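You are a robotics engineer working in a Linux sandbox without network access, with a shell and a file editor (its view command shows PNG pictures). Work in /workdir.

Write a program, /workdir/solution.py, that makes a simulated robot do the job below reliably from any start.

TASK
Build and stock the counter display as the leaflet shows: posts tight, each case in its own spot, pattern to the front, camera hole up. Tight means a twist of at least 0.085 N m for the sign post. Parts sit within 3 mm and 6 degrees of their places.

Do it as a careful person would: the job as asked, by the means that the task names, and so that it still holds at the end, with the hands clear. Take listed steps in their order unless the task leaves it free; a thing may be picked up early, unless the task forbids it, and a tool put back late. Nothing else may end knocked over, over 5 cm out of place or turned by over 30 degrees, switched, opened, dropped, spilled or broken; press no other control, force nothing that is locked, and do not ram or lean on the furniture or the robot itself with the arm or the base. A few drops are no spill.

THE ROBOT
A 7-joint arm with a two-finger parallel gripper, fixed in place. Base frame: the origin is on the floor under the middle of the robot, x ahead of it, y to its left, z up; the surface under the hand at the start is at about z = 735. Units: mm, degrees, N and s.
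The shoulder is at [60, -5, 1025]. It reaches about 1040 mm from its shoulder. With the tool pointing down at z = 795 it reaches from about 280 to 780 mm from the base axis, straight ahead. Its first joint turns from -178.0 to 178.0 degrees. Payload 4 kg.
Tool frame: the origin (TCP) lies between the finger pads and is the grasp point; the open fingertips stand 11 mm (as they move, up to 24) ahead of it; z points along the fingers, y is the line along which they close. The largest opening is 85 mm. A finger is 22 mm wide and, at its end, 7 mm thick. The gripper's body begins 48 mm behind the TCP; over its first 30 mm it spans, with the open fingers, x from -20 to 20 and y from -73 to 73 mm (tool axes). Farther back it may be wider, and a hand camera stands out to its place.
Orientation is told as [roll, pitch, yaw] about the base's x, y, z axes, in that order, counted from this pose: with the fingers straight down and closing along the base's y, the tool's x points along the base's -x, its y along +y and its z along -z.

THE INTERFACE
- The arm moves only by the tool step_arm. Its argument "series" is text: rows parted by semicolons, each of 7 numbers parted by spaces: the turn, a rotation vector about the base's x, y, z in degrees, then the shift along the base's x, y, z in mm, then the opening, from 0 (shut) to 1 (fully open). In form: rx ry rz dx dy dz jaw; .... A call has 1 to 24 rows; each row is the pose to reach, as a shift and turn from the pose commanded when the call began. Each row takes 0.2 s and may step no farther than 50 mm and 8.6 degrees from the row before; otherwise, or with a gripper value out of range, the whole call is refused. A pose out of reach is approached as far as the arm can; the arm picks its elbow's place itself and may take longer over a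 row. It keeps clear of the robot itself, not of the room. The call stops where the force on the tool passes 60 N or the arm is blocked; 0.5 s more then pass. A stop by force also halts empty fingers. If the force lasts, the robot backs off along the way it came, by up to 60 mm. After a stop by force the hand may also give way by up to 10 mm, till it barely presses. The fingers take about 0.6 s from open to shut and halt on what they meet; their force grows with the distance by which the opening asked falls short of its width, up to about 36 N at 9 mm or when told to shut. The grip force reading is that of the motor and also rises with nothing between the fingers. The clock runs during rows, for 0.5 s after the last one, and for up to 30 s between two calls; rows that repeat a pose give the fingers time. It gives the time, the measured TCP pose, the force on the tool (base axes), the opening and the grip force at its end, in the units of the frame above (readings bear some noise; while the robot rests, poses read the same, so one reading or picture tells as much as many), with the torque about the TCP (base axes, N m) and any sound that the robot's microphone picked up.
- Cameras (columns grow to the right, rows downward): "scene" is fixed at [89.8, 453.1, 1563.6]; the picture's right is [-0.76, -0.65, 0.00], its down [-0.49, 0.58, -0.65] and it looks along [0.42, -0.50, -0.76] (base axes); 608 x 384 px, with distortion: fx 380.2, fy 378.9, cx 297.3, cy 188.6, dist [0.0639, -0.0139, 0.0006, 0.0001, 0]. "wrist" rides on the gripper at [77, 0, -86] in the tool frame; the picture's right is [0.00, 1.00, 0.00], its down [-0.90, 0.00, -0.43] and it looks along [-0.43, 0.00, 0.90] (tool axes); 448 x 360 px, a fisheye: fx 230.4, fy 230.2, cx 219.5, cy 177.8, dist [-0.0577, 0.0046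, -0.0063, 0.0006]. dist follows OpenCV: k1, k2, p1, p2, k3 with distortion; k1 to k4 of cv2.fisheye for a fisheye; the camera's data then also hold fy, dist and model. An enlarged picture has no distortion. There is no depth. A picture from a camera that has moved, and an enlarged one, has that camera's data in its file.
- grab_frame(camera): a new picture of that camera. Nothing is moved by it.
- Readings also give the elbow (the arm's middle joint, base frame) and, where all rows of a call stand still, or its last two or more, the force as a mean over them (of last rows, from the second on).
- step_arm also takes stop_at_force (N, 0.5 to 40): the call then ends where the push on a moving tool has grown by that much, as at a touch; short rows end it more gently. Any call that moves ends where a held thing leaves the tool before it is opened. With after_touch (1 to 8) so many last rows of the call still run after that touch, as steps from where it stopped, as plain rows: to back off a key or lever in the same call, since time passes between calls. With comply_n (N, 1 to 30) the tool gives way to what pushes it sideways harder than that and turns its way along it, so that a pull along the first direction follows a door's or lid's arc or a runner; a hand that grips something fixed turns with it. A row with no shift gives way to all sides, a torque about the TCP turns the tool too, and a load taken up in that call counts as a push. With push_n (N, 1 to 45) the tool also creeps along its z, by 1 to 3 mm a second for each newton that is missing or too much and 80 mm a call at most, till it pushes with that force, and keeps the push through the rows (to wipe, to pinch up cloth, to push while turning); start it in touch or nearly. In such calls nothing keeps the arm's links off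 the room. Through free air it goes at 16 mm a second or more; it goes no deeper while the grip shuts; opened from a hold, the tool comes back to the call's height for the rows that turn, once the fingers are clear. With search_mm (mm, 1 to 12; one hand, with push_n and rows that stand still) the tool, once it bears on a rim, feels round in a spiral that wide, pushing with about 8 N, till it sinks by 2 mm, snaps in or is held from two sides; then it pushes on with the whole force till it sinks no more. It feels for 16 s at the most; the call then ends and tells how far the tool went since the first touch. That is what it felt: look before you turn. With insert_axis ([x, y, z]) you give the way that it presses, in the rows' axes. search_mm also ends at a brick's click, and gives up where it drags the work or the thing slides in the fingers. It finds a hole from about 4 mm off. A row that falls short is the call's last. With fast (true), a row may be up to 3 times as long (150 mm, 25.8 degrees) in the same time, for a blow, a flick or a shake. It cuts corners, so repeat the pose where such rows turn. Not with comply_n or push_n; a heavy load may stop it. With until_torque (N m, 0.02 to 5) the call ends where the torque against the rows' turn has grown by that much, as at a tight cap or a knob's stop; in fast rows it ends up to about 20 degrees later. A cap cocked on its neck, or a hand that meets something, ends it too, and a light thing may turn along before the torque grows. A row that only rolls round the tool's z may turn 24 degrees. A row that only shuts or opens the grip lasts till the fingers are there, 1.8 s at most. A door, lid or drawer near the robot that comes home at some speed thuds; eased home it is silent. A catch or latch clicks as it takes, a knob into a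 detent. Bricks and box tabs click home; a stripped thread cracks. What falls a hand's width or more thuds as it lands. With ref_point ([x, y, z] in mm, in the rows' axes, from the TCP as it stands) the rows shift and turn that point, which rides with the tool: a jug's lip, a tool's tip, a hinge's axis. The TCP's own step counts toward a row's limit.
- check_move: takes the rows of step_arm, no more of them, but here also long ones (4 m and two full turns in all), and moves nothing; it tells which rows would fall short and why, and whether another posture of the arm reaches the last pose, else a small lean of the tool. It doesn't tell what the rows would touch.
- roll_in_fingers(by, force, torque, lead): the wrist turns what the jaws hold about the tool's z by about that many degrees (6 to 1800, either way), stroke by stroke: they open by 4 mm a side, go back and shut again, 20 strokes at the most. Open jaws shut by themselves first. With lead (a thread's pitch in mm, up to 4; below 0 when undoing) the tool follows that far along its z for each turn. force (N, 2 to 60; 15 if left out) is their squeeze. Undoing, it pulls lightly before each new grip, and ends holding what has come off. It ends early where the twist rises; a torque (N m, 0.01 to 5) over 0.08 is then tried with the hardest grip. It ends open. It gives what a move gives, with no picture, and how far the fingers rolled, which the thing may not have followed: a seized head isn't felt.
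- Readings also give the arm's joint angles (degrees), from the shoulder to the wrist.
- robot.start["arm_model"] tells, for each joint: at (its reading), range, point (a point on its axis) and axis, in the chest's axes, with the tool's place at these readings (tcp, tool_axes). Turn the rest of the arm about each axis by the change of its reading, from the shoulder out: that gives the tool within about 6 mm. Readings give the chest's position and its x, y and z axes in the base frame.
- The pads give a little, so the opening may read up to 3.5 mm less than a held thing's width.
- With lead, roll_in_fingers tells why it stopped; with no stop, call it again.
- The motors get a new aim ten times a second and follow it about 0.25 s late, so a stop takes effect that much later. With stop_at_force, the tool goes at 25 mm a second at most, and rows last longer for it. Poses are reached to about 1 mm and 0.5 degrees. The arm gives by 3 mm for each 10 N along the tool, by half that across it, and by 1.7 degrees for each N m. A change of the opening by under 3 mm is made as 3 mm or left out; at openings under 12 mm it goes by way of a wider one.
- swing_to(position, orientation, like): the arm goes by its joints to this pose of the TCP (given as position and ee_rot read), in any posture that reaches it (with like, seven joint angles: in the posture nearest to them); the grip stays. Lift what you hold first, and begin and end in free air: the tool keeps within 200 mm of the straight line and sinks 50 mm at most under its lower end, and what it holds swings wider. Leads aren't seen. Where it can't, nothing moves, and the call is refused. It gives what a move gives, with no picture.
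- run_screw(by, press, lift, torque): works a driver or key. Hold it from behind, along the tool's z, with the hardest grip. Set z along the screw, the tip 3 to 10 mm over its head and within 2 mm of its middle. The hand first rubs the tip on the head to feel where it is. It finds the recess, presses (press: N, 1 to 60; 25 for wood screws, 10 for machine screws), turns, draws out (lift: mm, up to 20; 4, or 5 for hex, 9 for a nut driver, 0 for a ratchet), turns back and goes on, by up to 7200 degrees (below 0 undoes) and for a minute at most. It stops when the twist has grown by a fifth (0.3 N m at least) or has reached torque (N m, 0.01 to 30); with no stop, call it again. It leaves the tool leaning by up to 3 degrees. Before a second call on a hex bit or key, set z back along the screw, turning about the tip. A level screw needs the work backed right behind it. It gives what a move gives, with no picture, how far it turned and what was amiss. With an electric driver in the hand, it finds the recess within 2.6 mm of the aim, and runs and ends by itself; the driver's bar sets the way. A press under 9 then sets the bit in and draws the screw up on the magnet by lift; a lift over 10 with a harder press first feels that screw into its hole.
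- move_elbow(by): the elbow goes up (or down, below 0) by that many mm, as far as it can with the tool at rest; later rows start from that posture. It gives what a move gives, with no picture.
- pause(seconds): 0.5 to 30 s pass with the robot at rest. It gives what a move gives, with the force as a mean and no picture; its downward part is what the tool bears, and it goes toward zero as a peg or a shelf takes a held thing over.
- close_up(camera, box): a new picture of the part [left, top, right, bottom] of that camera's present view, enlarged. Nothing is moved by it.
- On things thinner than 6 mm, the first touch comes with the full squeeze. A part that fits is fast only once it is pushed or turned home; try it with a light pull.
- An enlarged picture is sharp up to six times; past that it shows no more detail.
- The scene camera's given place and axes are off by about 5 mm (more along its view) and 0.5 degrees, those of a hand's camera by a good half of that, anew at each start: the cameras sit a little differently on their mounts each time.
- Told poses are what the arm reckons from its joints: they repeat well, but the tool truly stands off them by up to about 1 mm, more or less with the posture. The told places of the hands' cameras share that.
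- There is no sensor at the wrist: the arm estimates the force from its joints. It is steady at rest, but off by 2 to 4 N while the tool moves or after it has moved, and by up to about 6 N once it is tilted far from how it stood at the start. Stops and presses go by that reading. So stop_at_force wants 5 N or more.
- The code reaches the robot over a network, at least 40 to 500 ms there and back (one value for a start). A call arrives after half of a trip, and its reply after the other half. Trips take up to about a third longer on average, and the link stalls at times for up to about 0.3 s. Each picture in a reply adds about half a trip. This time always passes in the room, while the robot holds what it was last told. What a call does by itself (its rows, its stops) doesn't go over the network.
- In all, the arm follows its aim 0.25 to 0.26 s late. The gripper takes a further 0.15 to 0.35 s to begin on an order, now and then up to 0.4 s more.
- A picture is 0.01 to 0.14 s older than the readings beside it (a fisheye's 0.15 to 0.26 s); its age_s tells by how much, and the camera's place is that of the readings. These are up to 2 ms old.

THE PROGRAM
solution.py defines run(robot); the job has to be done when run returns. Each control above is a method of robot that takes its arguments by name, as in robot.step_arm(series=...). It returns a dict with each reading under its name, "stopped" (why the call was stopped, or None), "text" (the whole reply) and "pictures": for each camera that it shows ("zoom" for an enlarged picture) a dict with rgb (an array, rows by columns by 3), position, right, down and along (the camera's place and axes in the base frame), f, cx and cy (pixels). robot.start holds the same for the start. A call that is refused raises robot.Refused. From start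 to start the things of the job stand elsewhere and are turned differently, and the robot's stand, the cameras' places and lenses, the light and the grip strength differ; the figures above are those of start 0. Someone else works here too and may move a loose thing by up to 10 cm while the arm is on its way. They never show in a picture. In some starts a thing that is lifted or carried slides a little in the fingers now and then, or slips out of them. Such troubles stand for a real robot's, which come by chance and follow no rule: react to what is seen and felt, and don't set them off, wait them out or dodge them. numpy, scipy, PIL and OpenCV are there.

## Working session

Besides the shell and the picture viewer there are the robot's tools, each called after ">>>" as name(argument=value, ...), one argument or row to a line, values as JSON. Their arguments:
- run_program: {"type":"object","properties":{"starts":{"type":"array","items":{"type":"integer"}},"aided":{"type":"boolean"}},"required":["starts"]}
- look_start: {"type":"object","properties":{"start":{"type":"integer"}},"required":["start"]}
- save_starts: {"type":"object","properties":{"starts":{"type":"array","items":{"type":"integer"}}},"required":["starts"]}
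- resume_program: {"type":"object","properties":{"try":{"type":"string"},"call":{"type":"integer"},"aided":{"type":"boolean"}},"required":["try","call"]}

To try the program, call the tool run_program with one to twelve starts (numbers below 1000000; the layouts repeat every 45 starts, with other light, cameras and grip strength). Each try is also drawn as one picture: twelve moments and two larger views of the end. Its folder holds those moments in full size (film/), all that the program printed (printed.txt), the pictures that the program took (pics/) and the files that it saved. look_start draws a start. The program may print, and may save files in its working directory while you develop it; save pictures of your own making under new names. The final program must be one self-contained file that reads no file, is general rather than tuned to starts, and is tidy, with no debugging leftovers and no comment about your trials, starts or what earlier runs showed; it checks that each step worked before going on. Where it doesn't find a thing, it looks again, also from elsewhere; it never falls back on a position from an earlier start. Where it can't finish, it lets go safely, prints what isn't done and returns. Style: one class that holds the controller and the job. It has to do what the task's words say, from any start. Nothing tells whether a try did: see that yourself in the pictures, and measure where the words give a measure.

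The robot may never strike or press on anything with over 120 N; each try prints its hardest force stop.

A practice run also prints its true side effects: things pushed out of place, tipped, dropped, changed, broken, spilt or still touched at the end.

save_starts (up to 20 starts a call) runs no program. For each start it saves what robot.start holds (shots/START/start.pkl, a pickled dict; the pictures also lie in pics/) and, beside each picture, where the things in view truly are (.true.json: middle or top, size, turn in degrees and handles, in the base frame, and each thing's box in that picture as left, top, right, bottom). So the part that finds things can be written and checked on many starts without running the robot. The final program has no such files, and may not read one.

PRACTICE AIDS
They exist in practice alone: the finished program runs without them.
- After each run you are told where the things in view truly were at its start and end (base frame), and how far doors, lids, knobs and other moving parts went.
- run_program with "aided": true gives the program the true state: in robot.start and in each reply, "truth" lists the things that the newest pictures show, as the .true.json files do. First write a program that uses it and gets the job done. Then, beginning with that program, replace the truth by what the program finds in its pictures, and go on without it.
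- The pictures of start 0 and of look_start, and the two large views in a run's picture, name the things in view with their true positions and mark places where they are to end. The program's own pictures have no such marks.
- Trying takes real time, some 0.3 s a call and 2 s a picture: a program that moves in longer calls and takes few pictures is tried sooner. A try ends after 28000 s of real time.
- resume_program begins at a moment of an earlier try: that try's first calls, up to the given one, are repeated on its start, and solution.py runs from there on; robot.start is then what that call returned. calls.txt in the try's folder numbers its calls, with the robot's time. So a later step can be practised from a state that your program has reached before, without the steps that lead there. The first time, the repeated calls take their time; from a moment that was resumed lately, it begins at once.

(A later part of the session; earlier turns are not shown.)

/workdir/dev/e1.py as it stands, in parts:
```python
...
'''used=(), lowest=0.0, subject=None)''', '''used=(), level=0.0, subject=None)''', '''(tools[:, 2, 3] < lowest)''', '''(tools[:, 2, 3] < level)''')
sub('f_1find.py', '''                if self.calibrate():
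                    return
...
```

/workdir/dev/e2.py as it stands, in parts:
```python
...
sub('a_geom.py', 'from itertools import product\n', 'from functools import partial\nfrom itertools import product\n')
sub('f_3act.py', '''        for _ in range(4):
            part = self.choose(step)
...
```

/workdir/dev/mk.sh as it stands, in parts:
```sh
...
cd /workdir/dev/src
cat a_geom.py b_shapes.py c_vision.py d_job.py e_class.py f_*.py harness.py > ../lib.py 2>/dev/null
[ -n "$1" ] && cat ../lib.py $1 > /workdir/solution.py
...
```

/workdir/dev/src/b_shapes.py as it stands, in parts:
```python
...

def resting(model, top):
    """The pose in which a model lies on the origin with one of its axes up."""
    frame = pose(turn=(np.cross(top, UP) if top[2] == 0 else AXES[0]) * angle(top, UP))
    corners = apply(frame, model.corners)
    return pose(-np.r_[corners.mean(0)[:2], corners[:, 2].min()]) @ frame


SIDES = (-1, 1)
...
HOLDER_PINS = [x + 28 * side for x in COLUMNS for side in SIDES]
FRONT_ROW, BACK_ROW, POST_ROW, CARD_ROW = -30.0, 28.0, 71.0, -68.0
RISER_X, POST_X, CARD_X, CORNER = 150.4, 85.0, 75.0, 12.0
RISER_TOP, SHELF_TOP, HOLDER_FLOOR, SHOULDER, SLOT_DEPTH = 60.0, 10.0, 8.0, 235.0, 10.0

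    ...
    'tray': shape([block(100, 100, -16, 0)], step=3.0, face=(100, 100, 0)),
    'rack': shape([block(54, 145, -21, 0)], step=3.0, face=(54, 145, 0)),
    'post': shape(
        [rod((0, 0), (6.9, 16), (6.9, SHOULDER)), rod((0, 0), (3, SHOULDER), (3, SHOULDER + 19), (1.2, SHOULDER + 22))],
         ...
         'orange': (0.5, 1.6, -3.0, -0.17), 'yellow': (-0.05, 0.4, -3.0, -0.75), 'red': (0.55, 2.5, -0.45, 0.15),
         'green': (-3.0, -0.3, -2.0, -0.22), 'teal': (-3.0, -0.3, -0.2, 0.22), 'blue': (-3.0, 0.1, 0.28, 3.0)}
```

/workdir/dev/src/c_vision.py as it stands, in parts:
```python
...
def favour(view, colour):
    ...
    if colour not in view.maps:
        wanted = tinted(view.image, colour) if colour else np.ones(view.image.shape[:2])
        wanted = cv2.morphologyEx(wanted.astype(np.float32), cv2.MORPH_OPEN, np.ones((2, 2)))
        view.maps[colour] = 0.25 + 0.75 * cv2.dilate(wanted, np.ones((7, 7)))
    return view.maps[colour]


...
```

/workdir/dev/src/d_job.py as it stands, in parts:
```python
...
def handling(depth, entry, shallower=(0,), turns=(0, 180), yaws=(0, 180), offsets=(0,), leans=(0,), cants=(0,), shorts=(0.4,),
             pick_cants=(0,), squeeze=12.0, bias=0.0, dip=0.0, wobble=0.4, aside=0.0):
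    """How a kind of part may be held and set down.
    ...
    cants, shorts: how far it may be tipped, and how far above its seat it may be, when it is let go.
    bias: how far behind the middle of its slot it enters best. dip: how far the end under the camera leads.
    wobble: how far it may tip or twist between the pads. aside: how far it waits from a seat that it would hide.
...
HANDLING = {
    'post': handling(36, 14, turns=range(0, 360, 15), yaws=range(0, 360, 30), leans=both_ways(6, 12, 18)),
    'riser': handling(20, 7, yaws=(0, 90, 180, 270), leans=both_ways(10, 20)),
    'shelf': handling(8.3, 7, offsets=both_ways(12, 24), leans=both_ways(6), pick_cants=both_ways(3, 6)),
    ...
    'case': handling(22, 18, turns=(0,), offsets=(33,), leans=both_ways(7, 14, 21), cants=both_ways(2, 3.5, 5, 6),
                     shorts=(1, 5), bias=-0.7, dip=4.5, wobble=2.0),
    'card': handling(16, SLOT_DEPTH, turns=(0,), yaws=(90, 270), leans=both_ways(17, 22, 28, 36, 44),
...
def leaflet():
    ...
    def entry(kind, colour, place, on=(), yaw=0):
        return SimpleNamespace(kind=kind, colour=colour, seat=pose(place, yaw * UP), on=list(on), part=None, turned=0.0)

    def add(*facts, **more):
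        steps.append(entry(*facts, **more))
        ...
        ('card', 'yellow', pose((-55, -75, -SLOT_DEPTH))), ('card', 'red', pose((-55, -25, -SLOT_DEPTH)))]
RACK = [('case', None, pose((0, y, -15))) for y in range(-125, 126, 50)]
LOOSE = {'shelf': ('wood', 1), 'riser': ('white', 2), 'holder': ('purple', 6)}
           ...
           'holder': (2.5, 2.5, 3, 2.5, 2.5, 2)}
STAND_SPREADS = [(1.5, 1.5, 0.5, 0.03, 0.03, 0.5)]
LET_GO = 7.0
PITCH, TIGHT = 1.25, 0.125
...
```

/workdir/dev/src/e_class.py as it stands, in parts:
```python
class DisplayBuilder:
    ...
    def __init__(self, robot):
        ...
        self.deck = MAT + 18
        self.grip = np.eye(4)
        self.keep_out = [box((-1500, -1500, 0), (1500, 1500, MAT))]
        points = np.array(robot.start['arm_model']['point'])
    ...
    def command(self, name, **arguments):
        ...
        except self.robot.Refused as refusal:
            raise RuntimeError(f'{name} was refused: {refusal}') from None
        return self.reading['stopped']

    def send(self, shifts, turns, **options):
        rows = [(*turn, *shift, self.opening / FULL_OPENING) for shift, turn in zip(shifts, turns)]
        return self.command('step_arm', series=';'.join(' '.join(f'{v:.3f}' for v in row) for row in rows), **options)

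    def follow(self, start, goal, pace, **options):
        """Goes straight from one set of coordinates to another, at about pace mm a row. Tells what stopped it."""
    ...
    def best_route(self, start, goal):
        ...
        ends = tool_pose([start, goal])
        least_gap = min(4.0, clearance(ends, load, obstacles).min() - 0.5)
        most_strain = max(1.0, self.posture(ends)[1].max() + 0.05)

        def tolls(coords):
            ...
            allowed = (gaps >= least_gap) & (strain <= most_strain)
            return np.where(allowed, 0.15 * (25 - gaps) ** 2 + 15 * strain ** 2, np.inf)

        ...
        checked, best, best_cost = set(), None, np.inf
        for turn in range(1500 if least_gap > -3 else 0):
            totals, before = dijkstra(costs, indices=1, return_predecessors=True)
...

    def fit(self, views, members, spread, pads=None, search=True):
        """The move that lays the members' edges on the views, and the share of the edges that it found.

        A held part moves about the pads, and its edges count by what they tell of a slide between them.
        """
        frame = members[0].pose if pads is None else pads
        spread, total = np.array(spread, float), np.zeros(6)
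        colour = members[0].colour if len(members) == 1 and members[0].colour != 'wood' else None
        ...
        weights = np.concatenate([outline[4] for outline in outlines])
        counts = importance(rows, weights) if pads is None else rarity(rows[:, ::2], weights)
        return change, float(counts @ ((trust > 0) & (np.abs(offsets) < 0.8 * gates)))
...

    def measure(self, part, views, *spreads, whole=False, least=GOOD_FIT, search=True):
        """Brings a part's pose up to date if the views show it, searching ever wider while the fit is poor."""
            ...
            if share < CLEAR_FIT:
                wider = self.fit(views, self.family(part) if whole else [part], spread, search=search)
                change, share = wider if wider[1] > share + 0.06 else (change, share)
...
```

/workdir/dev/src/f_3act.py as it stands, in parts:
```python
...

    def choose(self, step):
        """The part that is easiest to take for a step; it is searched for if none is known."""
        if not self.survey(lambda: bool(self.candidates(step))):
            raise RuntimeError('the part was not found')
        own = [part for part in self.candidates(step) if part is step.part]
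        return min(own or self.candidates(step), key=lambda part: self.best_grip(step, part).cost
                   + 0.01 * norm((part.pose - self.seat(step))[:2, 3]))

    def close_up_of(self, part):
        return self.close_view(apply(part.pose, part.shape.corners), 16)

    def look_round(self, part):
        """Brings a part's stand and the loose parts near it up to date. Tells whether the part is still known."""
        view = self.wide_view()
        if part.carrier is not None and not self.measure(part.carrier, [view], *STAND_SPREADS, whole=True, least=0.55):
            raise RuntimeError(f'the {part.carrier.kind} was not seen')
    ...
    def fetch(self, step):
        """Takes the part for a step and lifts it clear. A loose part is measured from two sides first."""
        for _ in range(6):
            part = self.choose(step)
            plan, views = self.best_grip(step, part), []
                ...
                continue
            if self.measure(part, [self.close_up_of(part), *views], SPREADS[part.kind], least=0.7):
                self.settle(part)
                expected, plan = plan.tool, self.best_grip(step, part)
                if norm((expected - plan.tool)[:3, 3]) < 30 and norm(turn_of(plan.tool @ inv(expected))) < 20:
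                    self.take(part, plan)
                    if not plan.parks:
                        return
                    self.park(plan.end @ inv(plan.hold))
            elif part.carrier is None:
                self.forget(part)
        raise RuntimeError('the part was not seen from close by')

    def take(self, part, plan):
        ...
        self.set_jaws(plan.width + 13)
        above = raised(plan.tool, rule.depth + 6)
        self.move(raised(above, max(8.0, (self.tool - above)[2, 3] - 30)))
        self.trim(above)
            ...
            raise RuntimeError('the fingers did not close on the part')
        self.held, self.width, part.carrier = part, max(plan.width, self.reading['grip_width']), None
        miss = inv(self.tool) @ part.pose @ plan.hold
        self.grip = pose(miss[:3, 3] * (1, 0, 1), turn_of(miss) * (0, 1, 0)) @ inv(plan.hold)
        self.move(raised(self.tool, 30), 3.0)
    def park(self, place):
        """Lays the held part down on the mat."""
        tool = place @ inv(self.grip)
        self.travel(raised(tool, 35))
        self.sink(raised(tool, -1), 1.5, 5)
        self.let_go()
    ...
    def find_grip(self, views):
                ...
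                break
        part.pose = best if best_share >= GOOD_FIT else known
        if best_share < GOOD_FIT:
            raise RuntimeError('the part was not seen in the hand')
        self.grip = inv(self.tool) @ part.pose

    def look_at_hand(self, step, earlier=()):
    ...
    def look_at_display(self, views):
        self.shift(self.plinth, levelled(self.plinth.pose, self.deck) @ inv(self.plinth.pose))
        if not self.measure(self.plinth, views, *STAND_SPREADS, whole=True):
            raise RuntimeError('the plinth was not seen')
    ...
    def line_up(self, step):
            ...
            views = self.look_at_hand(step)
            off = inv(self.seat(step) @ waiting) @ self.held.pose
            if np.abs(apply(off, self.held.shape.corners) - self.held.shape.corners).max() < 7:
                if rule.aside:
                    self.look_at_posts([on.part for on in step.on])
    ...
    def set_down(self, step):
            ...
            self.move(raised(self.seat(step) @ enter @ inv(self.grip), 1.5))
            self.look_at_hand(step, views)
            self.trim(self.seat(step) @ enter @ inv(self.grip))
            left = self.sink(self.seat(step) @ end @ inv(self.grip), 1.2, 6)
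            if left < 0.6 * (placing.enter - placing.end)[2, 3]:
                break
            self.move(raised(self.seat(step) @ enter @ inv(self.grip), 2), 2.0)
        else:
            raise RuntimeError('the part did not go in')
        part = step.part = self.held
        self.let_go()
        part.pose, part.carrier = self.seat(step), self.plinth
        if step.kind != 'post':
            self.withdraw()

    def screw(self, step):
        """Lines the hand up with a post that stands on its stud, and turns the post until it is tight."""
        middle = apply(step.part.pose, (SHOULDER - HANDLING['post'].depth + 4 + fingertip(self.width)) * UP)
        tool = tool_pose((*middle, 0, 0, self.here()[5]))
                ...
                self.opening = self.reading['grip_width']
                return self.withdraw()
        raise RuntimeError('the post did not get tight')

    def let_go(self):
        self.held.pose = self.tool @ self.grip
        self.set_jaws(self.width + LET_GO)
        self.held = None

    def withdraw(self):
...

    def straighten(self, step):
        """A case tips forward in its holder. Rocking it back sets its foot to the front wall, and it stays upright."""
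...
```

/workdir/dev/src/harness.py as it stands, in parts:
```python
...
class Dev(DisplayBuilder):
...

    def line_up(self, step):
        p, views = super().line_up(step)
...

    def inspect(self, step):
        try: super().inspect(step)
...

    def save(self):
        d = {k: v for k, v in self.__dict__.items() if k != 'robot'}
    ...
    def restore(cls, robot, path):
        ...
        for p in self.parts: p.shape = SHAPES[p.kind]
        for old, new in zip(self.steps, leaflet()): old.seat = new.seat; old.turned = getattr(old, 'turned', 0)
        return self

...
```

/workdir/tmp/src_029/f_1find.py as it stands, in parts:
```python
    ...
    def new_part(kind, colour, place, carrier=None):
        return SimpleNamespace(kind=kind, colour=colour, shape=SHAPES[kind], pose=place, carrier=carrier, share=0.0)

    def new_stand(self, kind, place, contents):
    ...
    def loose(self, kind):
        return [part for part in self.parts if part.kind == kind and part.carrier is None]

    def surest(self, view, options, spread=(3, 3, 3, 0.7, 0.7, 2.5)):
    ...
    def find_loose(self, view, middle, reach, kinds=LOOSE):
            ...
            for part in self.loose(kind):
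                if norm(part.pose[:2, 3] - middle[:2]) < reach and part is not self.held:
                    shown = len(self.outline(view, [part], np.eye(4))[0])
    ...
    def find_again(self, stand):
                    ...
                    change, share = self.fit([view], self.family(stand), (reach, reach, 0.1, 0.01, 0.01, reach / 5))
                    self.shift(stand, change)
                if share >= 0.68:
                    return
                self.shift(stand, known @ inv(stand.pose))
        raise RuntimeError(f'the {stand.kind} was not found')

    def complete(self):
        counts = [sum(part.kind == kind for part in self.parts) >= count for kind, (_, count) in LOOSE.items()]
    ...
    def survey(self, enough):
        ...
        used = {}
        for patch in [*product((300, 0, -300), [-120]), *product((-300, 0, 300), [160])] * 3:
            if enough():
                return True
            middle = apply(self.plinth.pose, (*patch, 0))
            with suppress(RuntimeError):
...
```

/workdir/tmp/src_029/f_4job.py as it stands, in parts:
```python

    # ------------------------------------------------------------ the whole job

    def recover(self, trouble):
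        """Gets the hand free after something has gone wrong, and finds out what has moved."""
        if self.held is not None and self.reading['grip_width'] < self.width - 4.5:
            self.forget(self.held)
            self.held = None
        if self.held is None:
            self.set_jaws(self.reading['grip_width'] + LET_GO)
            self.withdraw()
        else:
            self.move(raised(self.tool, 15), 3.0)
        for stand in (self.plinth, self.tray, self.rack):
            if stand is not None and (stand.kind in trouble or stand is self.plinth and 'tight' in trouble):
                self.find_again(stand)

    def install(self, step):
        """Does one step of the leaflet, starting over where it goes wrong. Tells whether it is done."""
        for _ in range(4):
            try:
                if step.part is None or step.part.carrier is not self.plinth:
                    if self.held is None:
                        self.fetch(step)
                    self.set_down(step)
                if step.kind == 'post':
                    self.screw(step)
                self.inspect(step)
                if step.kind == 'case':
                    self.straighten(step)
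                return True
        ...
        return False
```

View /workdir/tmp/m.png

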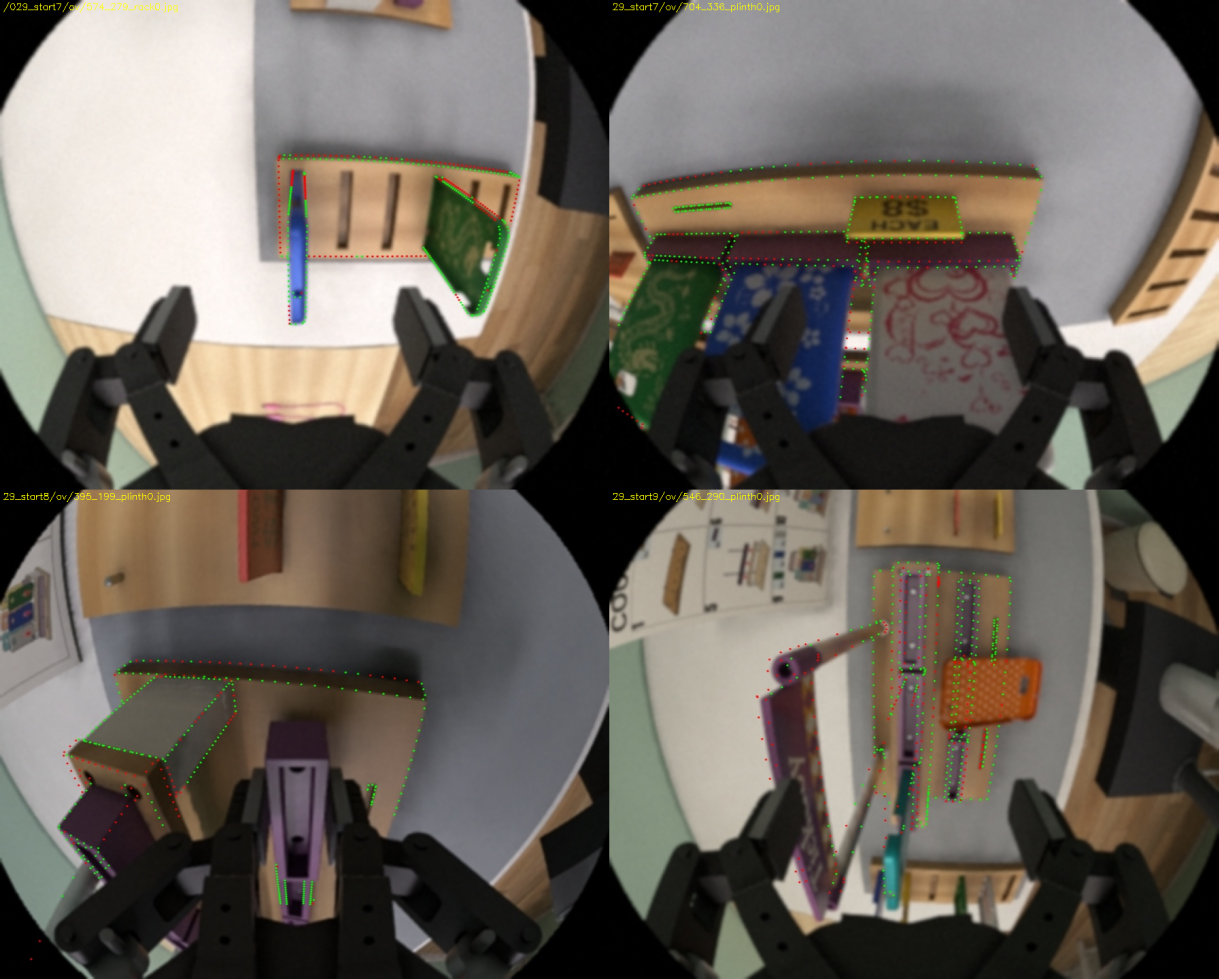

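```bash
cd /workdir/dev; cat > t23.py <<'E'
from off import *
import collections
quiet()
S=collections.defaultdict(list)
R=lambda a,c: shape([block(54, 145, -21, 0)], [], [oblong(a, c, 0, (0, y)) for y in range(-125,126,50)], step=3.0, face=(54, 145, 0))
for run in sys.argv[1:]:
  for f in sorted(glob.glob(f'/workdir/runs/{run}/fits/*_plinth.pkl')+glob.glob(f'/workdir/runs/{run}/fits/*_rack.pkl')):
    d=pickle.load(open(f,'rb'))
    if d['spread'][0]!=1.5 or d['share']>0.8 or (run=='029_start9' and int(os.path.basename(f)[:3])>700): continue
    b,views,members,d=load_fit(f); fr=members[0].pose
    if members[0].kind=='rack':
        for dims in ((44,6.5),(43.5,6.2),(44.5,7)):
            members[0].shape=R(*dims); ch,sh=b.fit(views,members[:1],d['spread']); S['rack',dims].append((d['share'],sh,*six(inv(fr)@ch@fr)[:3]))
    else:
        for name,kinds in (('nocase',('case','sign','card','post')),('plinth only',('case','sign','card','post','holder','shelf','riser'))):
            ch,sh=b.fit(views,[m for m in members if m.kind not in kinds],d['spread']); S[name].append((d['share'],sh,*six(inv(fr)@ch@fr)[:3]))
        S['all'].append((d['share'],d['share'],*six(inv(fr)@d['change']@fr)[:3]))
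for k,v in S.items():
    v=np.array(v); print(k,len(v),np.percentile(v[:,0],[0,10,50]),np.percentile(v[:,1],[0,10,50]),'sd',v[:,2:].std(0),'max',np.abs(v[:,2:]).max(0))
E
export OMP_NUM_THREADS=1; python t23.py 029_start5 029_start7 029_start8 029_start9 029_start11
```

```text
nocase 149 [0.6  0.65 0.74] [0.68 0.71 0.77] sd [0.54 0.53 0.37] max [2.06 2.04 1.39]
plinth only 149 [0.6  0.65 0.74] [0.66 0.76 0.88] sd [0.57 0.54 0.16] max [1.95 1.96 0.69]
all 149 [0.6  0.65 0.74] [0.6  0.65 0.74] sd [0.53 0.51 0.42] max [2.26 2.07 1.93]
('rack', (44, 6.5)) 33 [0.53 0.57 0.68] [0.62 0.68 0.78] sd [1.28 1.12 0.47] max [3.04 5.   1.87]
('rack', (43.5, 6.2)) 33 [0.53 0.57 0.68] [0.66 0.72 0.8 ] sd [1.28 1.12 0.55] max [3.03 5.11 2.11]
('rack', (44.5, 7)) 33 [0.53 0.57 0.68] [0.55 0.61 0.74] sd [1.35 1.14 0.36] max [3.08 4.8  1.37]
```

```bash
cd /workdir/dev; cat > t23.py <<'E'
from off import *
import collections
quiet()
S=collections.defaultdict(list)
R=lambda a,c: shape([block(54, 145, -21, 0)], [], [oblong(a, c, 0, (0, y)) for y in range(-125,126,50)], step=3.0, face=(54, 145, 0))
for run in sys.argv[1:]:
  for f in sorted(glob.glob(f'/workdir/runs/{run}/fits/*_tray.pkl')+glob.glob(f'/workdir/runs/{run}/fits/*_rack.pkl')):
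    d=pickle.load(open(f,'rb'))
    if d['spread'][0]!=1.5: continue
    b,views,members,d=load_fit(f); fr=members[0].pose
    if members[0].kind=='rack':
        for dims in ((43.5,6.2),(43.2,6.0),(43,5.8)):
            members[0].shape=R(*dims); ch,sh=b.fit(views,members[:1],d['spread']); S['rack',dims].append((d['share'],sh,*six(inv(fr)@inv(d['change'])@ch@fr)[:3]))
    elif d['share']>.5:
        ch,sh=b.fit(views,members[:1],d['spread']); S['tray'].append((d['share'],sh,*six(inv(fr)@inv(d['change'])@ch@fr)[:3]))
for k,v in S.items():
    v=np.array(v); print(k,len(v),np.percentile(v[:,0],[0,10,50]),np.percentile(v[:,1],[0,10,50]),'sd',v[:,2:].std(0),'max',np.abs(v[:,2:]).max(0))
E
export OMP_NUM_THREADS=1; python t23.py 029_start5 029_start7 029_start8 029_start9 029_start11 029_start6 029_start2
```

```text
tray 27 [0.79 0.82 0.89] [0.89 0.9  0.99] sd [0.13 0.11 0.14] max [0.38 0.25 0.3 ]
('rack', (43.5, 6.2)) 45 [0.53 0.58 0.69] [0.66 0.72 0.82] sd [0.53 0.88 0.83] max [1.81 4.58 2.46]
('rack', (43.2, 6.0)) 45 [0.53 0.58 0.69] [0.62 0.68 0.83] sd [0.53 0.92 0.87] max [1.76 4.66 2.48]
('rack', (43, 5.8)) 45 [0.53 0.58 0.69] [0.63 0.69 0.83] sd [0.68 0.96 0.88] max [2.39 4.72 2.45]
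```

```bash
cd /workdir/dev; python - <<'E'
from sub import *
sub('b_shapes.py',
"""    'rack': shape([block(54, 145, -21, 0)], step=3.0, face=(54, 145, 0)),
""","""    'rack': shape([block(54, 145, -21, 0)], [], [oblong(43.5, 6.2, 0, (0, y)) for y in RACK_ROWS],
                  step=3.0, face=(54, 145, 0)),
""",
"FRONT_ROW, BACK_ROW, POST_ROW, CARD_ROW = -30.0, 28.0, 71.0, -68.0\n","FRONT_ROW, BACK_ROW, POST_ROW, CARD_ROW = -30.0, 28.0, 71.0, -68.0\nRACK_ROWS = range(-125, 126, 50)\n",
"'blue': (-3.0, 0.1, 0.28, 3.0)}","'blue': (-3.0, 0.1, 0.28, 3.0),\n         None: (-9.0, 9.0, -9.0, 9.0)}",
'''def resting(model, top):
    """The pose in which a model lies on the origin with one of its axes up."""
    frame = pose(turn=(np.cross(top, UP) if top[2] == 0 else AXES[0]) * angle(top, UP))
    corners = apply(frame, model.corners)
    return pose(-np.r_[corners.mean(0)[:2], corners[:, 2].min()]) @ frame
''','''def resting(model, top):
    """The pose in which a model lies on the origin with one of its axes up and its longer side along x."""
    frame = pose(turn=(np.cross(top, UP) if top[2] == 0 else AXES[0]) * angle(top, UP))
    frame = pose(turn=90 * UP * np.argmax(np.ptp(apply(frame, model.corners), axis=0)[:2])) @ frame
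    corners = apply(frame, model.corners)
    return pose(-np.r_[corners.mean(0)[:2], corners[:, 2].min()]) @ frame
''')
sub('d_job.py',"for y in range(-125, 126, 50)]","for y in RACK_ROWS]",
"squeeze=12.0, bias=0.0,","squeeze=12.0, play=9.0, bias=0.0,",
"    bias: how far behind the middle","    play: how far short of that it may stop and still be safe in its seat.\n    bias: how far behind the middle",
"shorts=(1, 5), bias","shorts=(1, 5), play=3.5, bias",
"leans=both_ways(6, 12, 18))","leans=(*both_ways(6, 12, 18), -45))",
"leans=both_ways(10, 20)),","leans=(*both_ways(10, 20), -45)),",
"""        return SimpleNamespace(kind=kind, colour=colour, seat=pose(place, yaw * UP), on=list(on), part=None, turned=0.0)
""","""        return SimpleNamespace(kind=kind, colour=colour, seat=pose(place, yaw * UP), on=list(on),
                               part=None, done=kind == 'slot', tries=TRIES, turned=0.0)
""",
"STAND_SPREADS = [(1.5, 1.5, 0.5, 0.03, 0.03, 0.5)]\n","STAND_SPREAD = (1.5, 1.5, 0.5, 0.03, 0.03, 0.5)\nPATCHES = [*product((300, 0, -300), [-120], [0]), *product((-300, 0, 300), [160], [0])]\nTRIES = 7\n")
sub('e_class.py',
"""            raise RuntimeError(f'{name} was refused: {refusal}') from None
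        return self.reading['stopped']
""","""            raise RuntimeError(f'{name} was refused: {refusal}') from None
        stop = self.reading['stopped']
        if self.held is not None and (self.reading['grip_width'] < self.opening + 0.8 or 'left the tool' in (stop or '')):
            self.held.pose, self.held.lost = self.tool @ self.grip, True
            self.held = None
            raise RuntimeError('the part slipped out')
        return stop
""",
"""        least_gap = min(4.0, clearance(ends, load, obstacles).min() - 0.5)
""","""        end_gaps = clearance(ends, load, obstacles)
        least_gap = min(4.0, end_gaps.min() - 0.5)
""",
"0.15 * (25 - gaps) ** 2 + 15 * strain ** 2, np.inf)","0.15 * (25 - gaps) ** 2 + 300 * np.maximum(-gaps, 0) + 15 * strain ** 2, np.inf)",
"range(1500 if least_gap > -3 else 0)","range(1500 if end_gaps[1] > -3 else 0)",
"def measure(self, part, views, *spreads, whole=False, least=GOOD_FIT, search=True):","def measure(self, part, views, *spreads, least=GOOD_FIT, search=True):",
"self.fit(views, self.family(part) if whole else [part], spread, search=search)","self.fit(views, [part], spread, search=search)")
sub('f_1find.py',
"pose=place, carrier=carrier, share=0.0)","pose=place, carrier=carrier,\n                               share=0.0, lost=False)",
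"""        return [part for part in self.parts if part.kind == kind and part.carrier is None]
""","""        \"\"\"The parts of a kind that stand upright by themselves.\"\"\"
        return [part for part in self.parts if part.kind == kind and part.carrier is None and part.pose[2, 2] > 0.995
                and part is not self.held and not part.lost]
""",
"< reach and part is not self.held:","< reach:",
"""                    self.shift(stand, change)
                if share >= 0.68:
                    return
""","""                    self.shift(stand, change)
                if share >= GOOD_FIT and self.measure(stand, [view], STAND_SPREAD, least=0.68):
                    return
""",
"for patch in [*product((300, 0, -300), [-120]), *product((-300, 0, 300), [160])] * 3:","for patch in PATCHES * 3:",
"middle = apply(self.plinth.pose, (*patch, 0))","middle = apply(self.plinth.pose, patch)",
"    def complete(self):",'''    def fallen_poses(self, part, views, middle, reach):
        """Guesses at a lost part: where it was, in a seat or a slot, or lying any way up on the mat or a stand."""
        guesses = [part.pose] + [self.plinth.pose @ step.seat for step in self.steps if step.kind == part.kind]
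        guesses += [stand.pose @ place for stand, contents in ((self.tray, TRAY), (self.rack, RACK))
                    for kind, _, place in contents if kind == part.kind]
        for top in AXES:
            rest = resting(part.shape, top)
            face = apply(rest, part.shape.corners).max(0)
            for view, level in product(views, (MAT, self.deck) if face[2] < 100 else ()):
                guesses += [guess @ pose(turn=turn * UP) @ rest for turn in (0, 180)
                            for guess in spot(view, face, part.colour, level, middle, reach, 4)]
        centre = part.shape.corners.mean(0)
        known = [apply(other.pose, centre) for other in self.parts if other.kind == part.kind]
        return [guess for guess in guesses if norm((apply(guess, centre) - middle)[:2]) < reach + 60
                and all(norm((apply(guess, centre) - place)[:2]) > 12 for place in known)]

    def find_lost(self, part):
        """Looks for a lost part from two sides, first round where it was and then patch by patch."""
        last = np.r_[apply(part.pose, part.shape.corners.mean(0))[:2], self.deck]
        level = self.deck + 40 + min(norm(np.ptp(part.shape.corners, axis=0)), 260)
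        used = []
        for middle, distance in [(last, 260), (last, 420)] + [(patch, 420) for patch in apply(self.plinth.pose, PATCHES)]:
            views = []
            for _ in range(2):
                with suppress(RuntimeError):
                    used.append(self.vantage(middle, distance, used[-3:], level, part))
                    self.travel(used[-1])
                    views.append(self.close_view(middle + ring(0.55 * distance, 0), 0))
            self.forget(part)
            found = self.likeliest(part, views, self.fallen_poses(part, views, middle, distance / 2))
            self.parts.append(part)
            if found is not None:
                part.pose, part.carrier, part.lost = found, None, False
                return self.settle(part)
        raise RuntimeError('the part was not found')

    def likeliest(self, part, views, guesses):
        """The pose that fits the views best, if it fits well. The better guesses are worked out further."""
        size = np.ptp(part.shape.corners, axis=0)
        turns = np.minimum(900 / np.hypot(np.roll(size, 1), np.roll(size, 2)), 12)
        options = [self.new_part(part.kind, part.colour, guess) for guess in guesses]
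        for scale, kept in ((1.0, 8), (0.7, 4), (0.3, 1)):
            for option in options:
                middle = option.pose @ pose(part.shape.corners.mean(0))
                change, option.share = self.fit(views, [option], scale * np.r_[4, 4, 4, turns], about=middle)
                option.pose = change @ option.pose
                sunk = clearance(option.pose[None], part.shape.boxes, self.obstacles()[1:])[0] < -16
                option.share -= 0.3 * (sunk or lowest(option.pose, part.shape.boxes) < BENCH - 5)
            options = sorted(options, key=lambda option: -option.share)[:kept]
        return options[0].pose if options and options[0].share >= 0.7 else None

    def complete(self):''')
sub('e_class.py',
'''    def fit(self, views, members, spread, pads=None, search=True):
        """The move that lays the members' edges on the views, and the share of the edges that it found.

        A held part moves about the pads, and its edges count by what they tell of a slide between them.
        """
        frame = members[0].pose if pads is None else pads
''','''    def fit(self, views, members, spread, about=None, search=True):
        """The move that lays the members' edges on the views, and the share of the edges that it found.

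        The edges of a held part count by what they tell of a slide between the pads.
        """
        frame = members[0].pose if about is None else about
''',
"counts = importance(rows, weights) if pads is None else rarity(rows[:, ::2], weights)","counts = rarity(rows[:, ::2], weights) if members[0] is self.held else importance(rows, weights)")
sub('c_vision.py',"        wanted = tinted(view.image, colour) if colour else np.ones(view.image.shape[:2])\n        wanted = cv2.morphologyEx(wanted.astype(np.float32), cv2.MORPH_OPEN, np.ones((2, 2)))\n",
"        wanted = cv2.morphologyEx(tinted(view.image, colour).astype(np.float32), cv2.MORPH_OPEN, np.ones((2, 2)))\n")

cut('f_3act.py',"    def choose(self, step):","    def close_up_of",'''    def choose(self, step):
        """The part that is easiest to take for a step; it is searched for if none is known."""
        if not self.survey(lambda: bool(self.candidates(step))):
            step.part = self.new_part(step.kind, step.colour, self.seat(step))
            step.part.lost = True
            self.parts.append(step.part)
            raise RuntimeError('the part was not found')
        own = [part for part in self.candidates(step) if part is step.part]
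        return min(own or self.candidates(step), key=lambda part: self.best_grip(step, part).cost
                   + 0.01 * norm((part.pose - self.seat(step))[:2, 3]))

''')
sub('f_3act.py',"self.measure(part.carrier, [view], *STAND_SPREADS, whole=True, least=0.55)","self.measure(part.carrier, [view], STAND_SPREAD)",
"self.measure(self.plinth, views, *STAND_SPREADS, whole=True)","self.measure(self.plinth, views, STAND_SPREAD)",
"""            if self.measure(part, [self.close_up_of(part), *views], SPREADS[part.kind], least=0.7):
                self.settle(part)
                expected, plan = plan.tool, self.best_grip(step, part)
                if norm((expected - plan.tool)[:3, 3]) < 30 and norm(turn_of(plan.tool @ inv(expected))) < 20:
                    self.take(part, plan)
                    if not plan.parks:
                        return
                    self.park(plan.end @ inv(plan.hold))
            elif part.carrier is None:
                self.forget(part)
        raise RuntimeError('the part was not seen from close by')
""","""            step.part = part
            if not self.measure(part, [self.close_up_of(part), *views], SPREADS[part.kind], least=0.68):
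                part.lost = True
                raise RuntimeError('the part was not seen from close by')
            self.settle(part)
            expected, plan = plan.tool, self.best_grip(step, part)
            if norm((expected - plan.tool)[:3, 3]) < 30 and norm(turn_of(plan.tool @ inv(expected))) < 20:
                self.take(part, plan)
                if not plan.parks:
                    return
                self.park(plan.end @ inv(plan.hold))
        raise RuntimeError('the part could not be taken')
""",
"        for _ in range(6):\n            part = self.choose(step)","        for _ in range(8):\n            part = self.choose(step)",
"""        above = raised(plan.tool, rule.depth + 6)
""","""        side = max(AXES @ part.pose[:3, :3].T, key=lambda normal: normal @ plan.tool[:3, 1])
        above = pose(unit(UP - side * side[2]) * (rule.depth + 6)) @ plan.tool
""",
"self.held, self.width, part.carrier = part, max(plan.width, self.reading['grip_width']), None\n","self.held, self.width, part.carrier = part, max(plan.width, self.reading['grip_width']), None\n        self.source = part.pose\n",
'''        """Lays the held part down on the mat."""
        tool = place @ inv(self.grip)
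        self.travel(raised(tool, 35))
''','''        """Sets the held part down away from its seat."""
        tool = place @ inv(self.grip)
        self.travel(raised(tool, 35))
        self.trim(raised(tool, 22))
''',
"""        part.pose = best if best_share >= GOOD_FIT else known
        if best_share < GOOD_FIT:
            raise RuntimeError('the part was not seen in the hand')
        self.grip = inv(self.tool) @ part.pose
""","""        if best_share < 0.5:
            raise RuntimeError('the part was not seen in the hand')
        part.pose, self.grip = best, inv(self.tool) @ best
""",
"""            self.look_at_hand(step, views)
            self.trim(self.seat(step) @ enter @ inv(self.grip))
            left = self.sink(self.seat(step) @ end @ inv(self.grip), 1.2, 6)
            if left < 0.6 * (placing.enter - placing.end)[2, 3]:
                break
            self.move(raised(self.seat(step) @ enter @ inv(self.grip), 2), 2.0)
        else:
            raise RuntimeError('the part did not go in')
        part = step.part = self.held
        self.let_go()
        part.pose, part.carrier = self.seat(step), self.plinth
""","""            self.look_at_hand(step, views)
            if self.astray(self.seat(step) @ enter) > 7:
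                continue
            self.trim(self.seat(step) @ enter @ inv(self.grip))
            left = self.sink(self.seat(step) @ end @ inv(self.grip), 1.2, 6)
            if left < min(0.6 * (placing.enter - placing.end)[2, 3], HANDLING[step.kind].play):
                break
            self.move(raised(self.seat(step) @ enter @ inv(self.grip), 2), 2.0)
        else:
            raise RuntimeError('the part did not go in')
        self.let_go()
        step.part.pose, step.part.carrier, step.turned = self.seat(step), self.plinth, 0.0
""",
"""            off = inv(self.seat(step) @ waiting) @ self.held.pose
            if np.abs(apply(off, self.held.shape.corners) - self.held.shape.corners).max() < 7:
""","""            if self.astray(self.seat(step) @ waiting) < 7:
""",
"    def line_up(self, step):",'''    def astray(self, place):
        """How far any corner of the held part is from where it would be at a place."""
        return np.abs(apply(self.held.pose - place, self.held.shape.corners)).max()

    def line_up(self, step):''',
"(SHOULDER - HANDLING['post'].depth + 4 + fingertip(self.width)) * UP)","(SHOULDER - HANDLING['post'].depth + 4 + fingertip(14)) * UP)",
"""        raise RuntimeError('the post did not get tight')
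""","""        step.part.lost = True
        raise RuntimeError('the post did not get tight')
""",
"""        self.held.pose = self.tool @ self.grip
        self.set_jaws(self.width + LET_GO)
        self.held = None
""","""        self.held.pose = self.tool @ self.grip
        self.held = None
        self.set_jaws(self.width + LET_GO)
""")
cut('f_3act.py',"    def inspect(self, step):","    def straighten",'''    def sits(self, step):
        """Whether the foot of a step's part is in its seat, whichever way round it fits."""
        part, seat = step.part, self.seat(step)
        feet = part.shape.corners[part.shape.corners[:, 2] < 1]
        for turn in HANDLING[step.kind].turns:
            turned = part.pose @ pose(turn=turn * UP)
            off = apply(inv(seat) @ turned, feet) - feet
            if np.abs(off[:, :2]).max() < 3.8 and off[:, 2].max() < (6.0 if step.kind == 'post' else 3.5):
                part.pose, part.carrier = seat if step.kind == 'post' else turned, self.plinth
                return True
        return False

    def inspect(self, step):
        """Looks whether a step's part sits in its seat."""
        part = step.part
        self.look_at_display([self.wide_view()])
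        seated = (1, 1, 0.4, SPREADS[part.kind][3] if part.kind in ('case', 'card') else 0.05, 0.05, 0.7)
        seen = self.measure(part, [self.close_up_of(part)], seated, np.multiply(SPREADS[part.kind], 1.5), least=0.68)
        if not (seen and self.sits(step)):
            part.lost = True
            raise RuntimeError('the part does not sit right')

''')
open('src/f_4job.py','w').write('''    # ------------------------------------------------------------ the whole job

    def install(self, step):
        """Does one step of the leaflet, or what is left of it."""
        if step.part is None or step.part.carrier is not self.plinth:
            if self.held is None:
                self.fetch(step)
            self.set_down(step)
        elif step.kind != 'post':
            self.stand_over(step)
        if step.kind == 'post':
            self.screw(step)
        self.inspect(step)
        if step.kind == 'case':
            self.straighten(step)
        step.done = True

    def stand_over(self, step):
        top = apply(step.part.pose, step.part.shape.face[2] * UP)
        self.travel(self.vantage(top, 200, subject=step.part))

    def recover(self, trouble):
        """Gets the hand free after something has gone wrong, and finds the stand that may have been moved."""
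        if self.held is None:
            self.set_jaws(self.reading['grip_width'] + LET_GO)
            self.withdraw()
        else:
            self.move(raised(self.tool, 15), 3.0)
        for stand in (self.plinth, self.tray, self.rack):
            if stand is not None and (stand.kind in trouble or stand is self.plinth and 'tight' in trouble):
                self.find_again(stand)

    def attempt(self, step, action):
        """Runs an action for a step, at the cost of one of the step's tries if it goes wrong."""
        try:
            action(step)
        except RuntimeError as trouble:
            print(f'{step.kind}: {trouble}')
            step.tries -= 1
            with suppress(RuntimeError):
                self.recover(str(trouble))

    def track_down(self, step):
        """Finds a step's lost part. If it is not in its seat, it may have upset others as it fell."""
        step.done = False
        step.tries -= 2
        self.find_lost(step.part)
        step.tries += 2
        self.upset |= not self.sits(step)

    def check(self, step):
        self.stand_over(step)
        self.inspect(step)
        if step.kind == 'case':
            self.straighten(step)

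    def review(self):
        """Looks again at each part on the display, but for those that are vouched for by a part which they carry."""
        self.upset = False
        for step in reversed(self.steps):
            above = [other for other in self.steps if any(on is step for on in other.on)]
            if step.done and not any(other.done and not other.part.lost for other in above):
                self.attempt(step, self.check)

    def put_back(self):
        """Lets go of a part that cannot be fitted, where it was taken from."""
        with suppress(RuntimeError):
            self.park(self.source)
        if self.held is not None:
            with suppress(RuntimeError):
                self.sink(raised(self.tool, -400), 20.0, 6)
                self.let_go()
                self.withdraw()

    def work(self):
        """Does the steps in their order. Lost parts are tracked down first, and the display is reviewed last."""
        reviews = 3
        while True:
            open_steps = [step for step in self.steps if step.tries > 0]
            lost = [step for step in open_steps if step.part is not None and step.part.lost]
            ready = [step for step in open_steps if not step.done and all(on.done for on in step.on)]
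            if self.held is not None and not (ready and ready[0].part is self.held):
                self.put_back()
            if lost:
                self.attempt(lost[0], self.track_down)
            elif ready and not self.upset:
                self.attempt(ready[0], self.install)
                self.reviewed = False
            elif (self.upset or not self.reviewed) and reviews:
                reviews -= not ready
                self.review()
                self.reviewed = True
            else:
                return

''')
sub('e_class.py',"        self.grip = np.eye(4)\n","        self.grip = self.source = np.eye(4)\n        self.width = 0.0\n        self.upset = self.reviewed = False\n")
sub('harness.py',"def fit(self, views, members, spread, pads=None, search=True):\n        f = members[0].pose if pads is None else pads\n        change, share = super().fit(views, members, spread, pads, search)\n        if pads is not None and spread[0] > 1: return change, share\n",
"def fit(self, views, members, spread, about=None, search=True):\n        f = members[0].pose if about is None else about\n        change, share = super().fit(views, members, spread, about, search)\n        if about is not None and spread[0] > 1 and (members[0] is self.held or spread[0] > 1.5): return change, share\n",
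"        for old, new in zip(self.steps, leaflet()): old.seat = new.seat; old.turned = getattr(old, 'turned', 0)\n","        for p in self.parts: p.lost = getattr(p, 'lost', False)\n",
"    def save(self):",'''    drops = {}
    sends = 0

    def send(self, shifts, turns, **options):
        self.sends = self.sends + 1 if self.held is not None else 0
        k = next((k for k, s in enumerate(self.steps) if s.part is self.held), None) if self.held is not None else None
        if k in self.drops and self.sends == self.drops[k][0]:
            cut = max(1, int(len(shifts) * self.drops.pop(k)[1]))
            wide = min(85, self.width + 14) / 85
            rows = [(*turn, *shift, self.opening / 85 if i < cut - 2 else wide) for i, (shift, turn) in enumerate(zip(shifts[:cut + 1], turns[:cut + 1]))]
            rows += [rows[-1]] * 3
            self.robot.step_arm(series=';'.join(' '.join(f'{v:.3f}' for v in row) for row in rows[:24]))
            note(self, 'DROP')
            return super().send(np.zeros((4, 3)), np.zeros((4, 3)))
        return super().send(shifts, turns, **options)

    def find_lost(self, part):
        self.save()
        super().find_lost(part)
        note(self, 'found %s up %s' % ((inv(self.plinth.pose) @ part.pose)[:3, 3].round(), part.pose[2, :3].round(2)))

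    def attempt(self, step, action):
        k = next(k for k, s in enumerate(self.steps) if s is step)
        print('=== step', k, step.kind, step.colour, action.__name__)
        super().attempt(step, action)
        if action.__name__ == 'install': self.save()
        if NOTES: say(k, step.kind, *NOTES); NOTES.clear()

    def save(self):''')
open('src/main_all.py','w').write('''def run(robot):
    b = Dev(Counted(robot)); b.draw = False; b.drops = dict(globals().get('DROPS', {}))
    b.steps = b.steps[:globals().get('LAST', 99)]
    b.start_up(); print('mount', six(b.mount_error), 'plinth', six(b.plinth.pose))
    ok = b.survey(b.complete); b.save(); b.draw = True
    P = inv(b.plinth.pose)
    print(ok, b.robot.n, ' '.join('%s%s(%d,%d,%d|%.2f)' % (p.kind[:3], (p.colour or ' ')[0] * (p.kind == 'case'), *(P @ p.pose)[:3, 3], p.share) for p in b.parts))
    try: b.work()
    except Exception as e:
        say('crashed at call', b.robot.n, repr(e)); print(traceback.format_exc()); b.save(); return
    b.save()
    say('not done:', [k for k, s in enumerate(b.steps) if not s.done], 'calls', b.robot.n)
''')
E
./mk.sh main_all.py; python - <<'E'
import sys; sys.path.insert(0,'/workdir/dev')
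from off import *
b=last_state('029_start6',60); s=b.steps[1]
for p in b.candidates(s):
    pl=b.best_grip(s,p); print(pl.cost,coordinates(pl.hold,0))
E
```

```text
2.0473480146028624 [  -1.28   -2.22  224.5     5.2    -3.   -120.  ]
3.5143299843852516 [  -4.41   -2.55  225.24    6.    -10.39 -150.  ]
```

```bash
cd /workdir/dev; python - <<'E'
from sub import *
sub('f_1find.py',
"""                sunk = clearance(option.pose[None], part.shape.boxes, self.obstacles()[1:])[0] < -16
                option.share -= 0.3 * (sunk or lowest(option.pose, part.shape.boxes) < BENCH - 5)
""","""                gap = clearance(option.pose[None], part.shape.boxes, self.obstacles()[1:])[0]
                sunk = gap < (-4 if part.kind in (*LOOSE, 'post') else -19)
                option.share -= 0.3 * (sunk or lowest(option.pose, part.shape.boxes) < BENCH - 5)
""")
sub('f_3act.py',
"""        own = [part for part in self.candidates(step) if part is step.part]
        return min(own or self.candidates(step), key=lambda part: self.best_grip(step, part).cost
                   + 0.01 * norm((part.pose - self.seat(step))[:2, 3]))
""","""        return min(self.candidates(step), key=lambda part: self.best_grip(step, part).cost
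                   + 0.01 * norm((part.pose - self.seat(step))[:2, 3]) - 3 * HARD * (part is step.part))
""",
"step.part.pose, step.part.carrier, step.turned = self.seat(step), self.plinth, 0.0\n","step.part.pose, step.part.lost, step.turned = self.seat(step), True, 0.0\n",
"""        step.part.lost = True
        raise RuntimeError('the post did not get tight')
""","""        raise RuntimeError('the post did not get tight')
""",
"""        middle = apply(step.part.pose, (SHOULDER""","""        step.part.lost = True
        middle = apply(step.part.pose, (SHOULDER""",
"""        if not (seen and self.sits(step)):
            part.lost = True
            raise""","""        part.lost = not (seen and self.sits(step))
        if part.lost:
            raise""",
"""        if step.kind != 'post':
            self.withdraw()
""","""        step.part.carrier = self.plinth
        if step.kind != 'post':
            self.withdraw()
            self.inspect(step)
""",
"                return self.withdraw()\n","                self.withdraw()\n                return self.inspect(step)\n")
sub('f_4job.py',
"""        elif step.kind != 'post':
            self.stand_over(step)
        if step.kind == 'post':
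            self.screw(step)
        self.inspect(step)
""","""        if step.kind == 'post':
            self.screw(step)
""",
"""    def stand_over(self, step):
        top = apply(step.part.pose, step.part.shape.face[2] * UP)
        self.travel(self.vantage(top, 200, subject=step.part))

""","",
"        self.stand_over(step)\n","        top = apply(step.part.pose, step.part.shape.face[2] * UP)\n        self.travel(self.vantage(top, 200, subject=step.part))\n",
"""            above = [other for other in self.steps if any(on is step for on in other.on)]
            if step.done and not any(other.done and not other.part.lost for other in above):
""","""            if step.done and not any(on is step for other in self.steps if other.done for on in other.on):
""",
"        self.upset = False\n","        self.upset, self.reviewed = False, True\n",
"        reviews = 3\n","",
"""                self.put_back()
            if lost:
""","""                self.put_back()
                if self.held is not None:
                    return
            elif lost:
""",
"""            elif (self.upset or not self.reviewed) and reviews:
                reviews -= not ready
                self.review()
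                self.reviewed = True
""","""            elif self.upset or not self.reviewed:
                self.review()
""")
E
cat > src/main_drop.py <<'E'
def run(robot):
    b = Dev(Counted(robot)); b.draw = False
    b.steps = b.steps[:LAST]
    b.start_up(); print('mount', six(b.mount_error), 'plinth', six(b.plinth.pose))
    ok = b.survey(b.complete); b.save(); b.draw = True
    rng = np.random.default_rng(int(abs(b.plinth.pose[0, 3]) * 1000))
    b.drops = {int(rng.choice(ks)): (int(rng.integers(2, 4)), rng.uniform(0.3, 0.9)) for ks in GROUPS}
    say(b.drops)
    try: b.work()
    except Exception as e:
        say('crashed at call', b.robot.n, repr(e)); print(traceback.format_exc()); b.save(); return
    b.save()
    say('not done:', [k for k, s in enumerate(b.steps) if not s.done], 'calls', b.robot.n)


LAST = 8
GROUPS = [(2, 3), (4,), (5, 6, 7)]
E
./mk.sh main_drop.py
```

```text
(no output)
```

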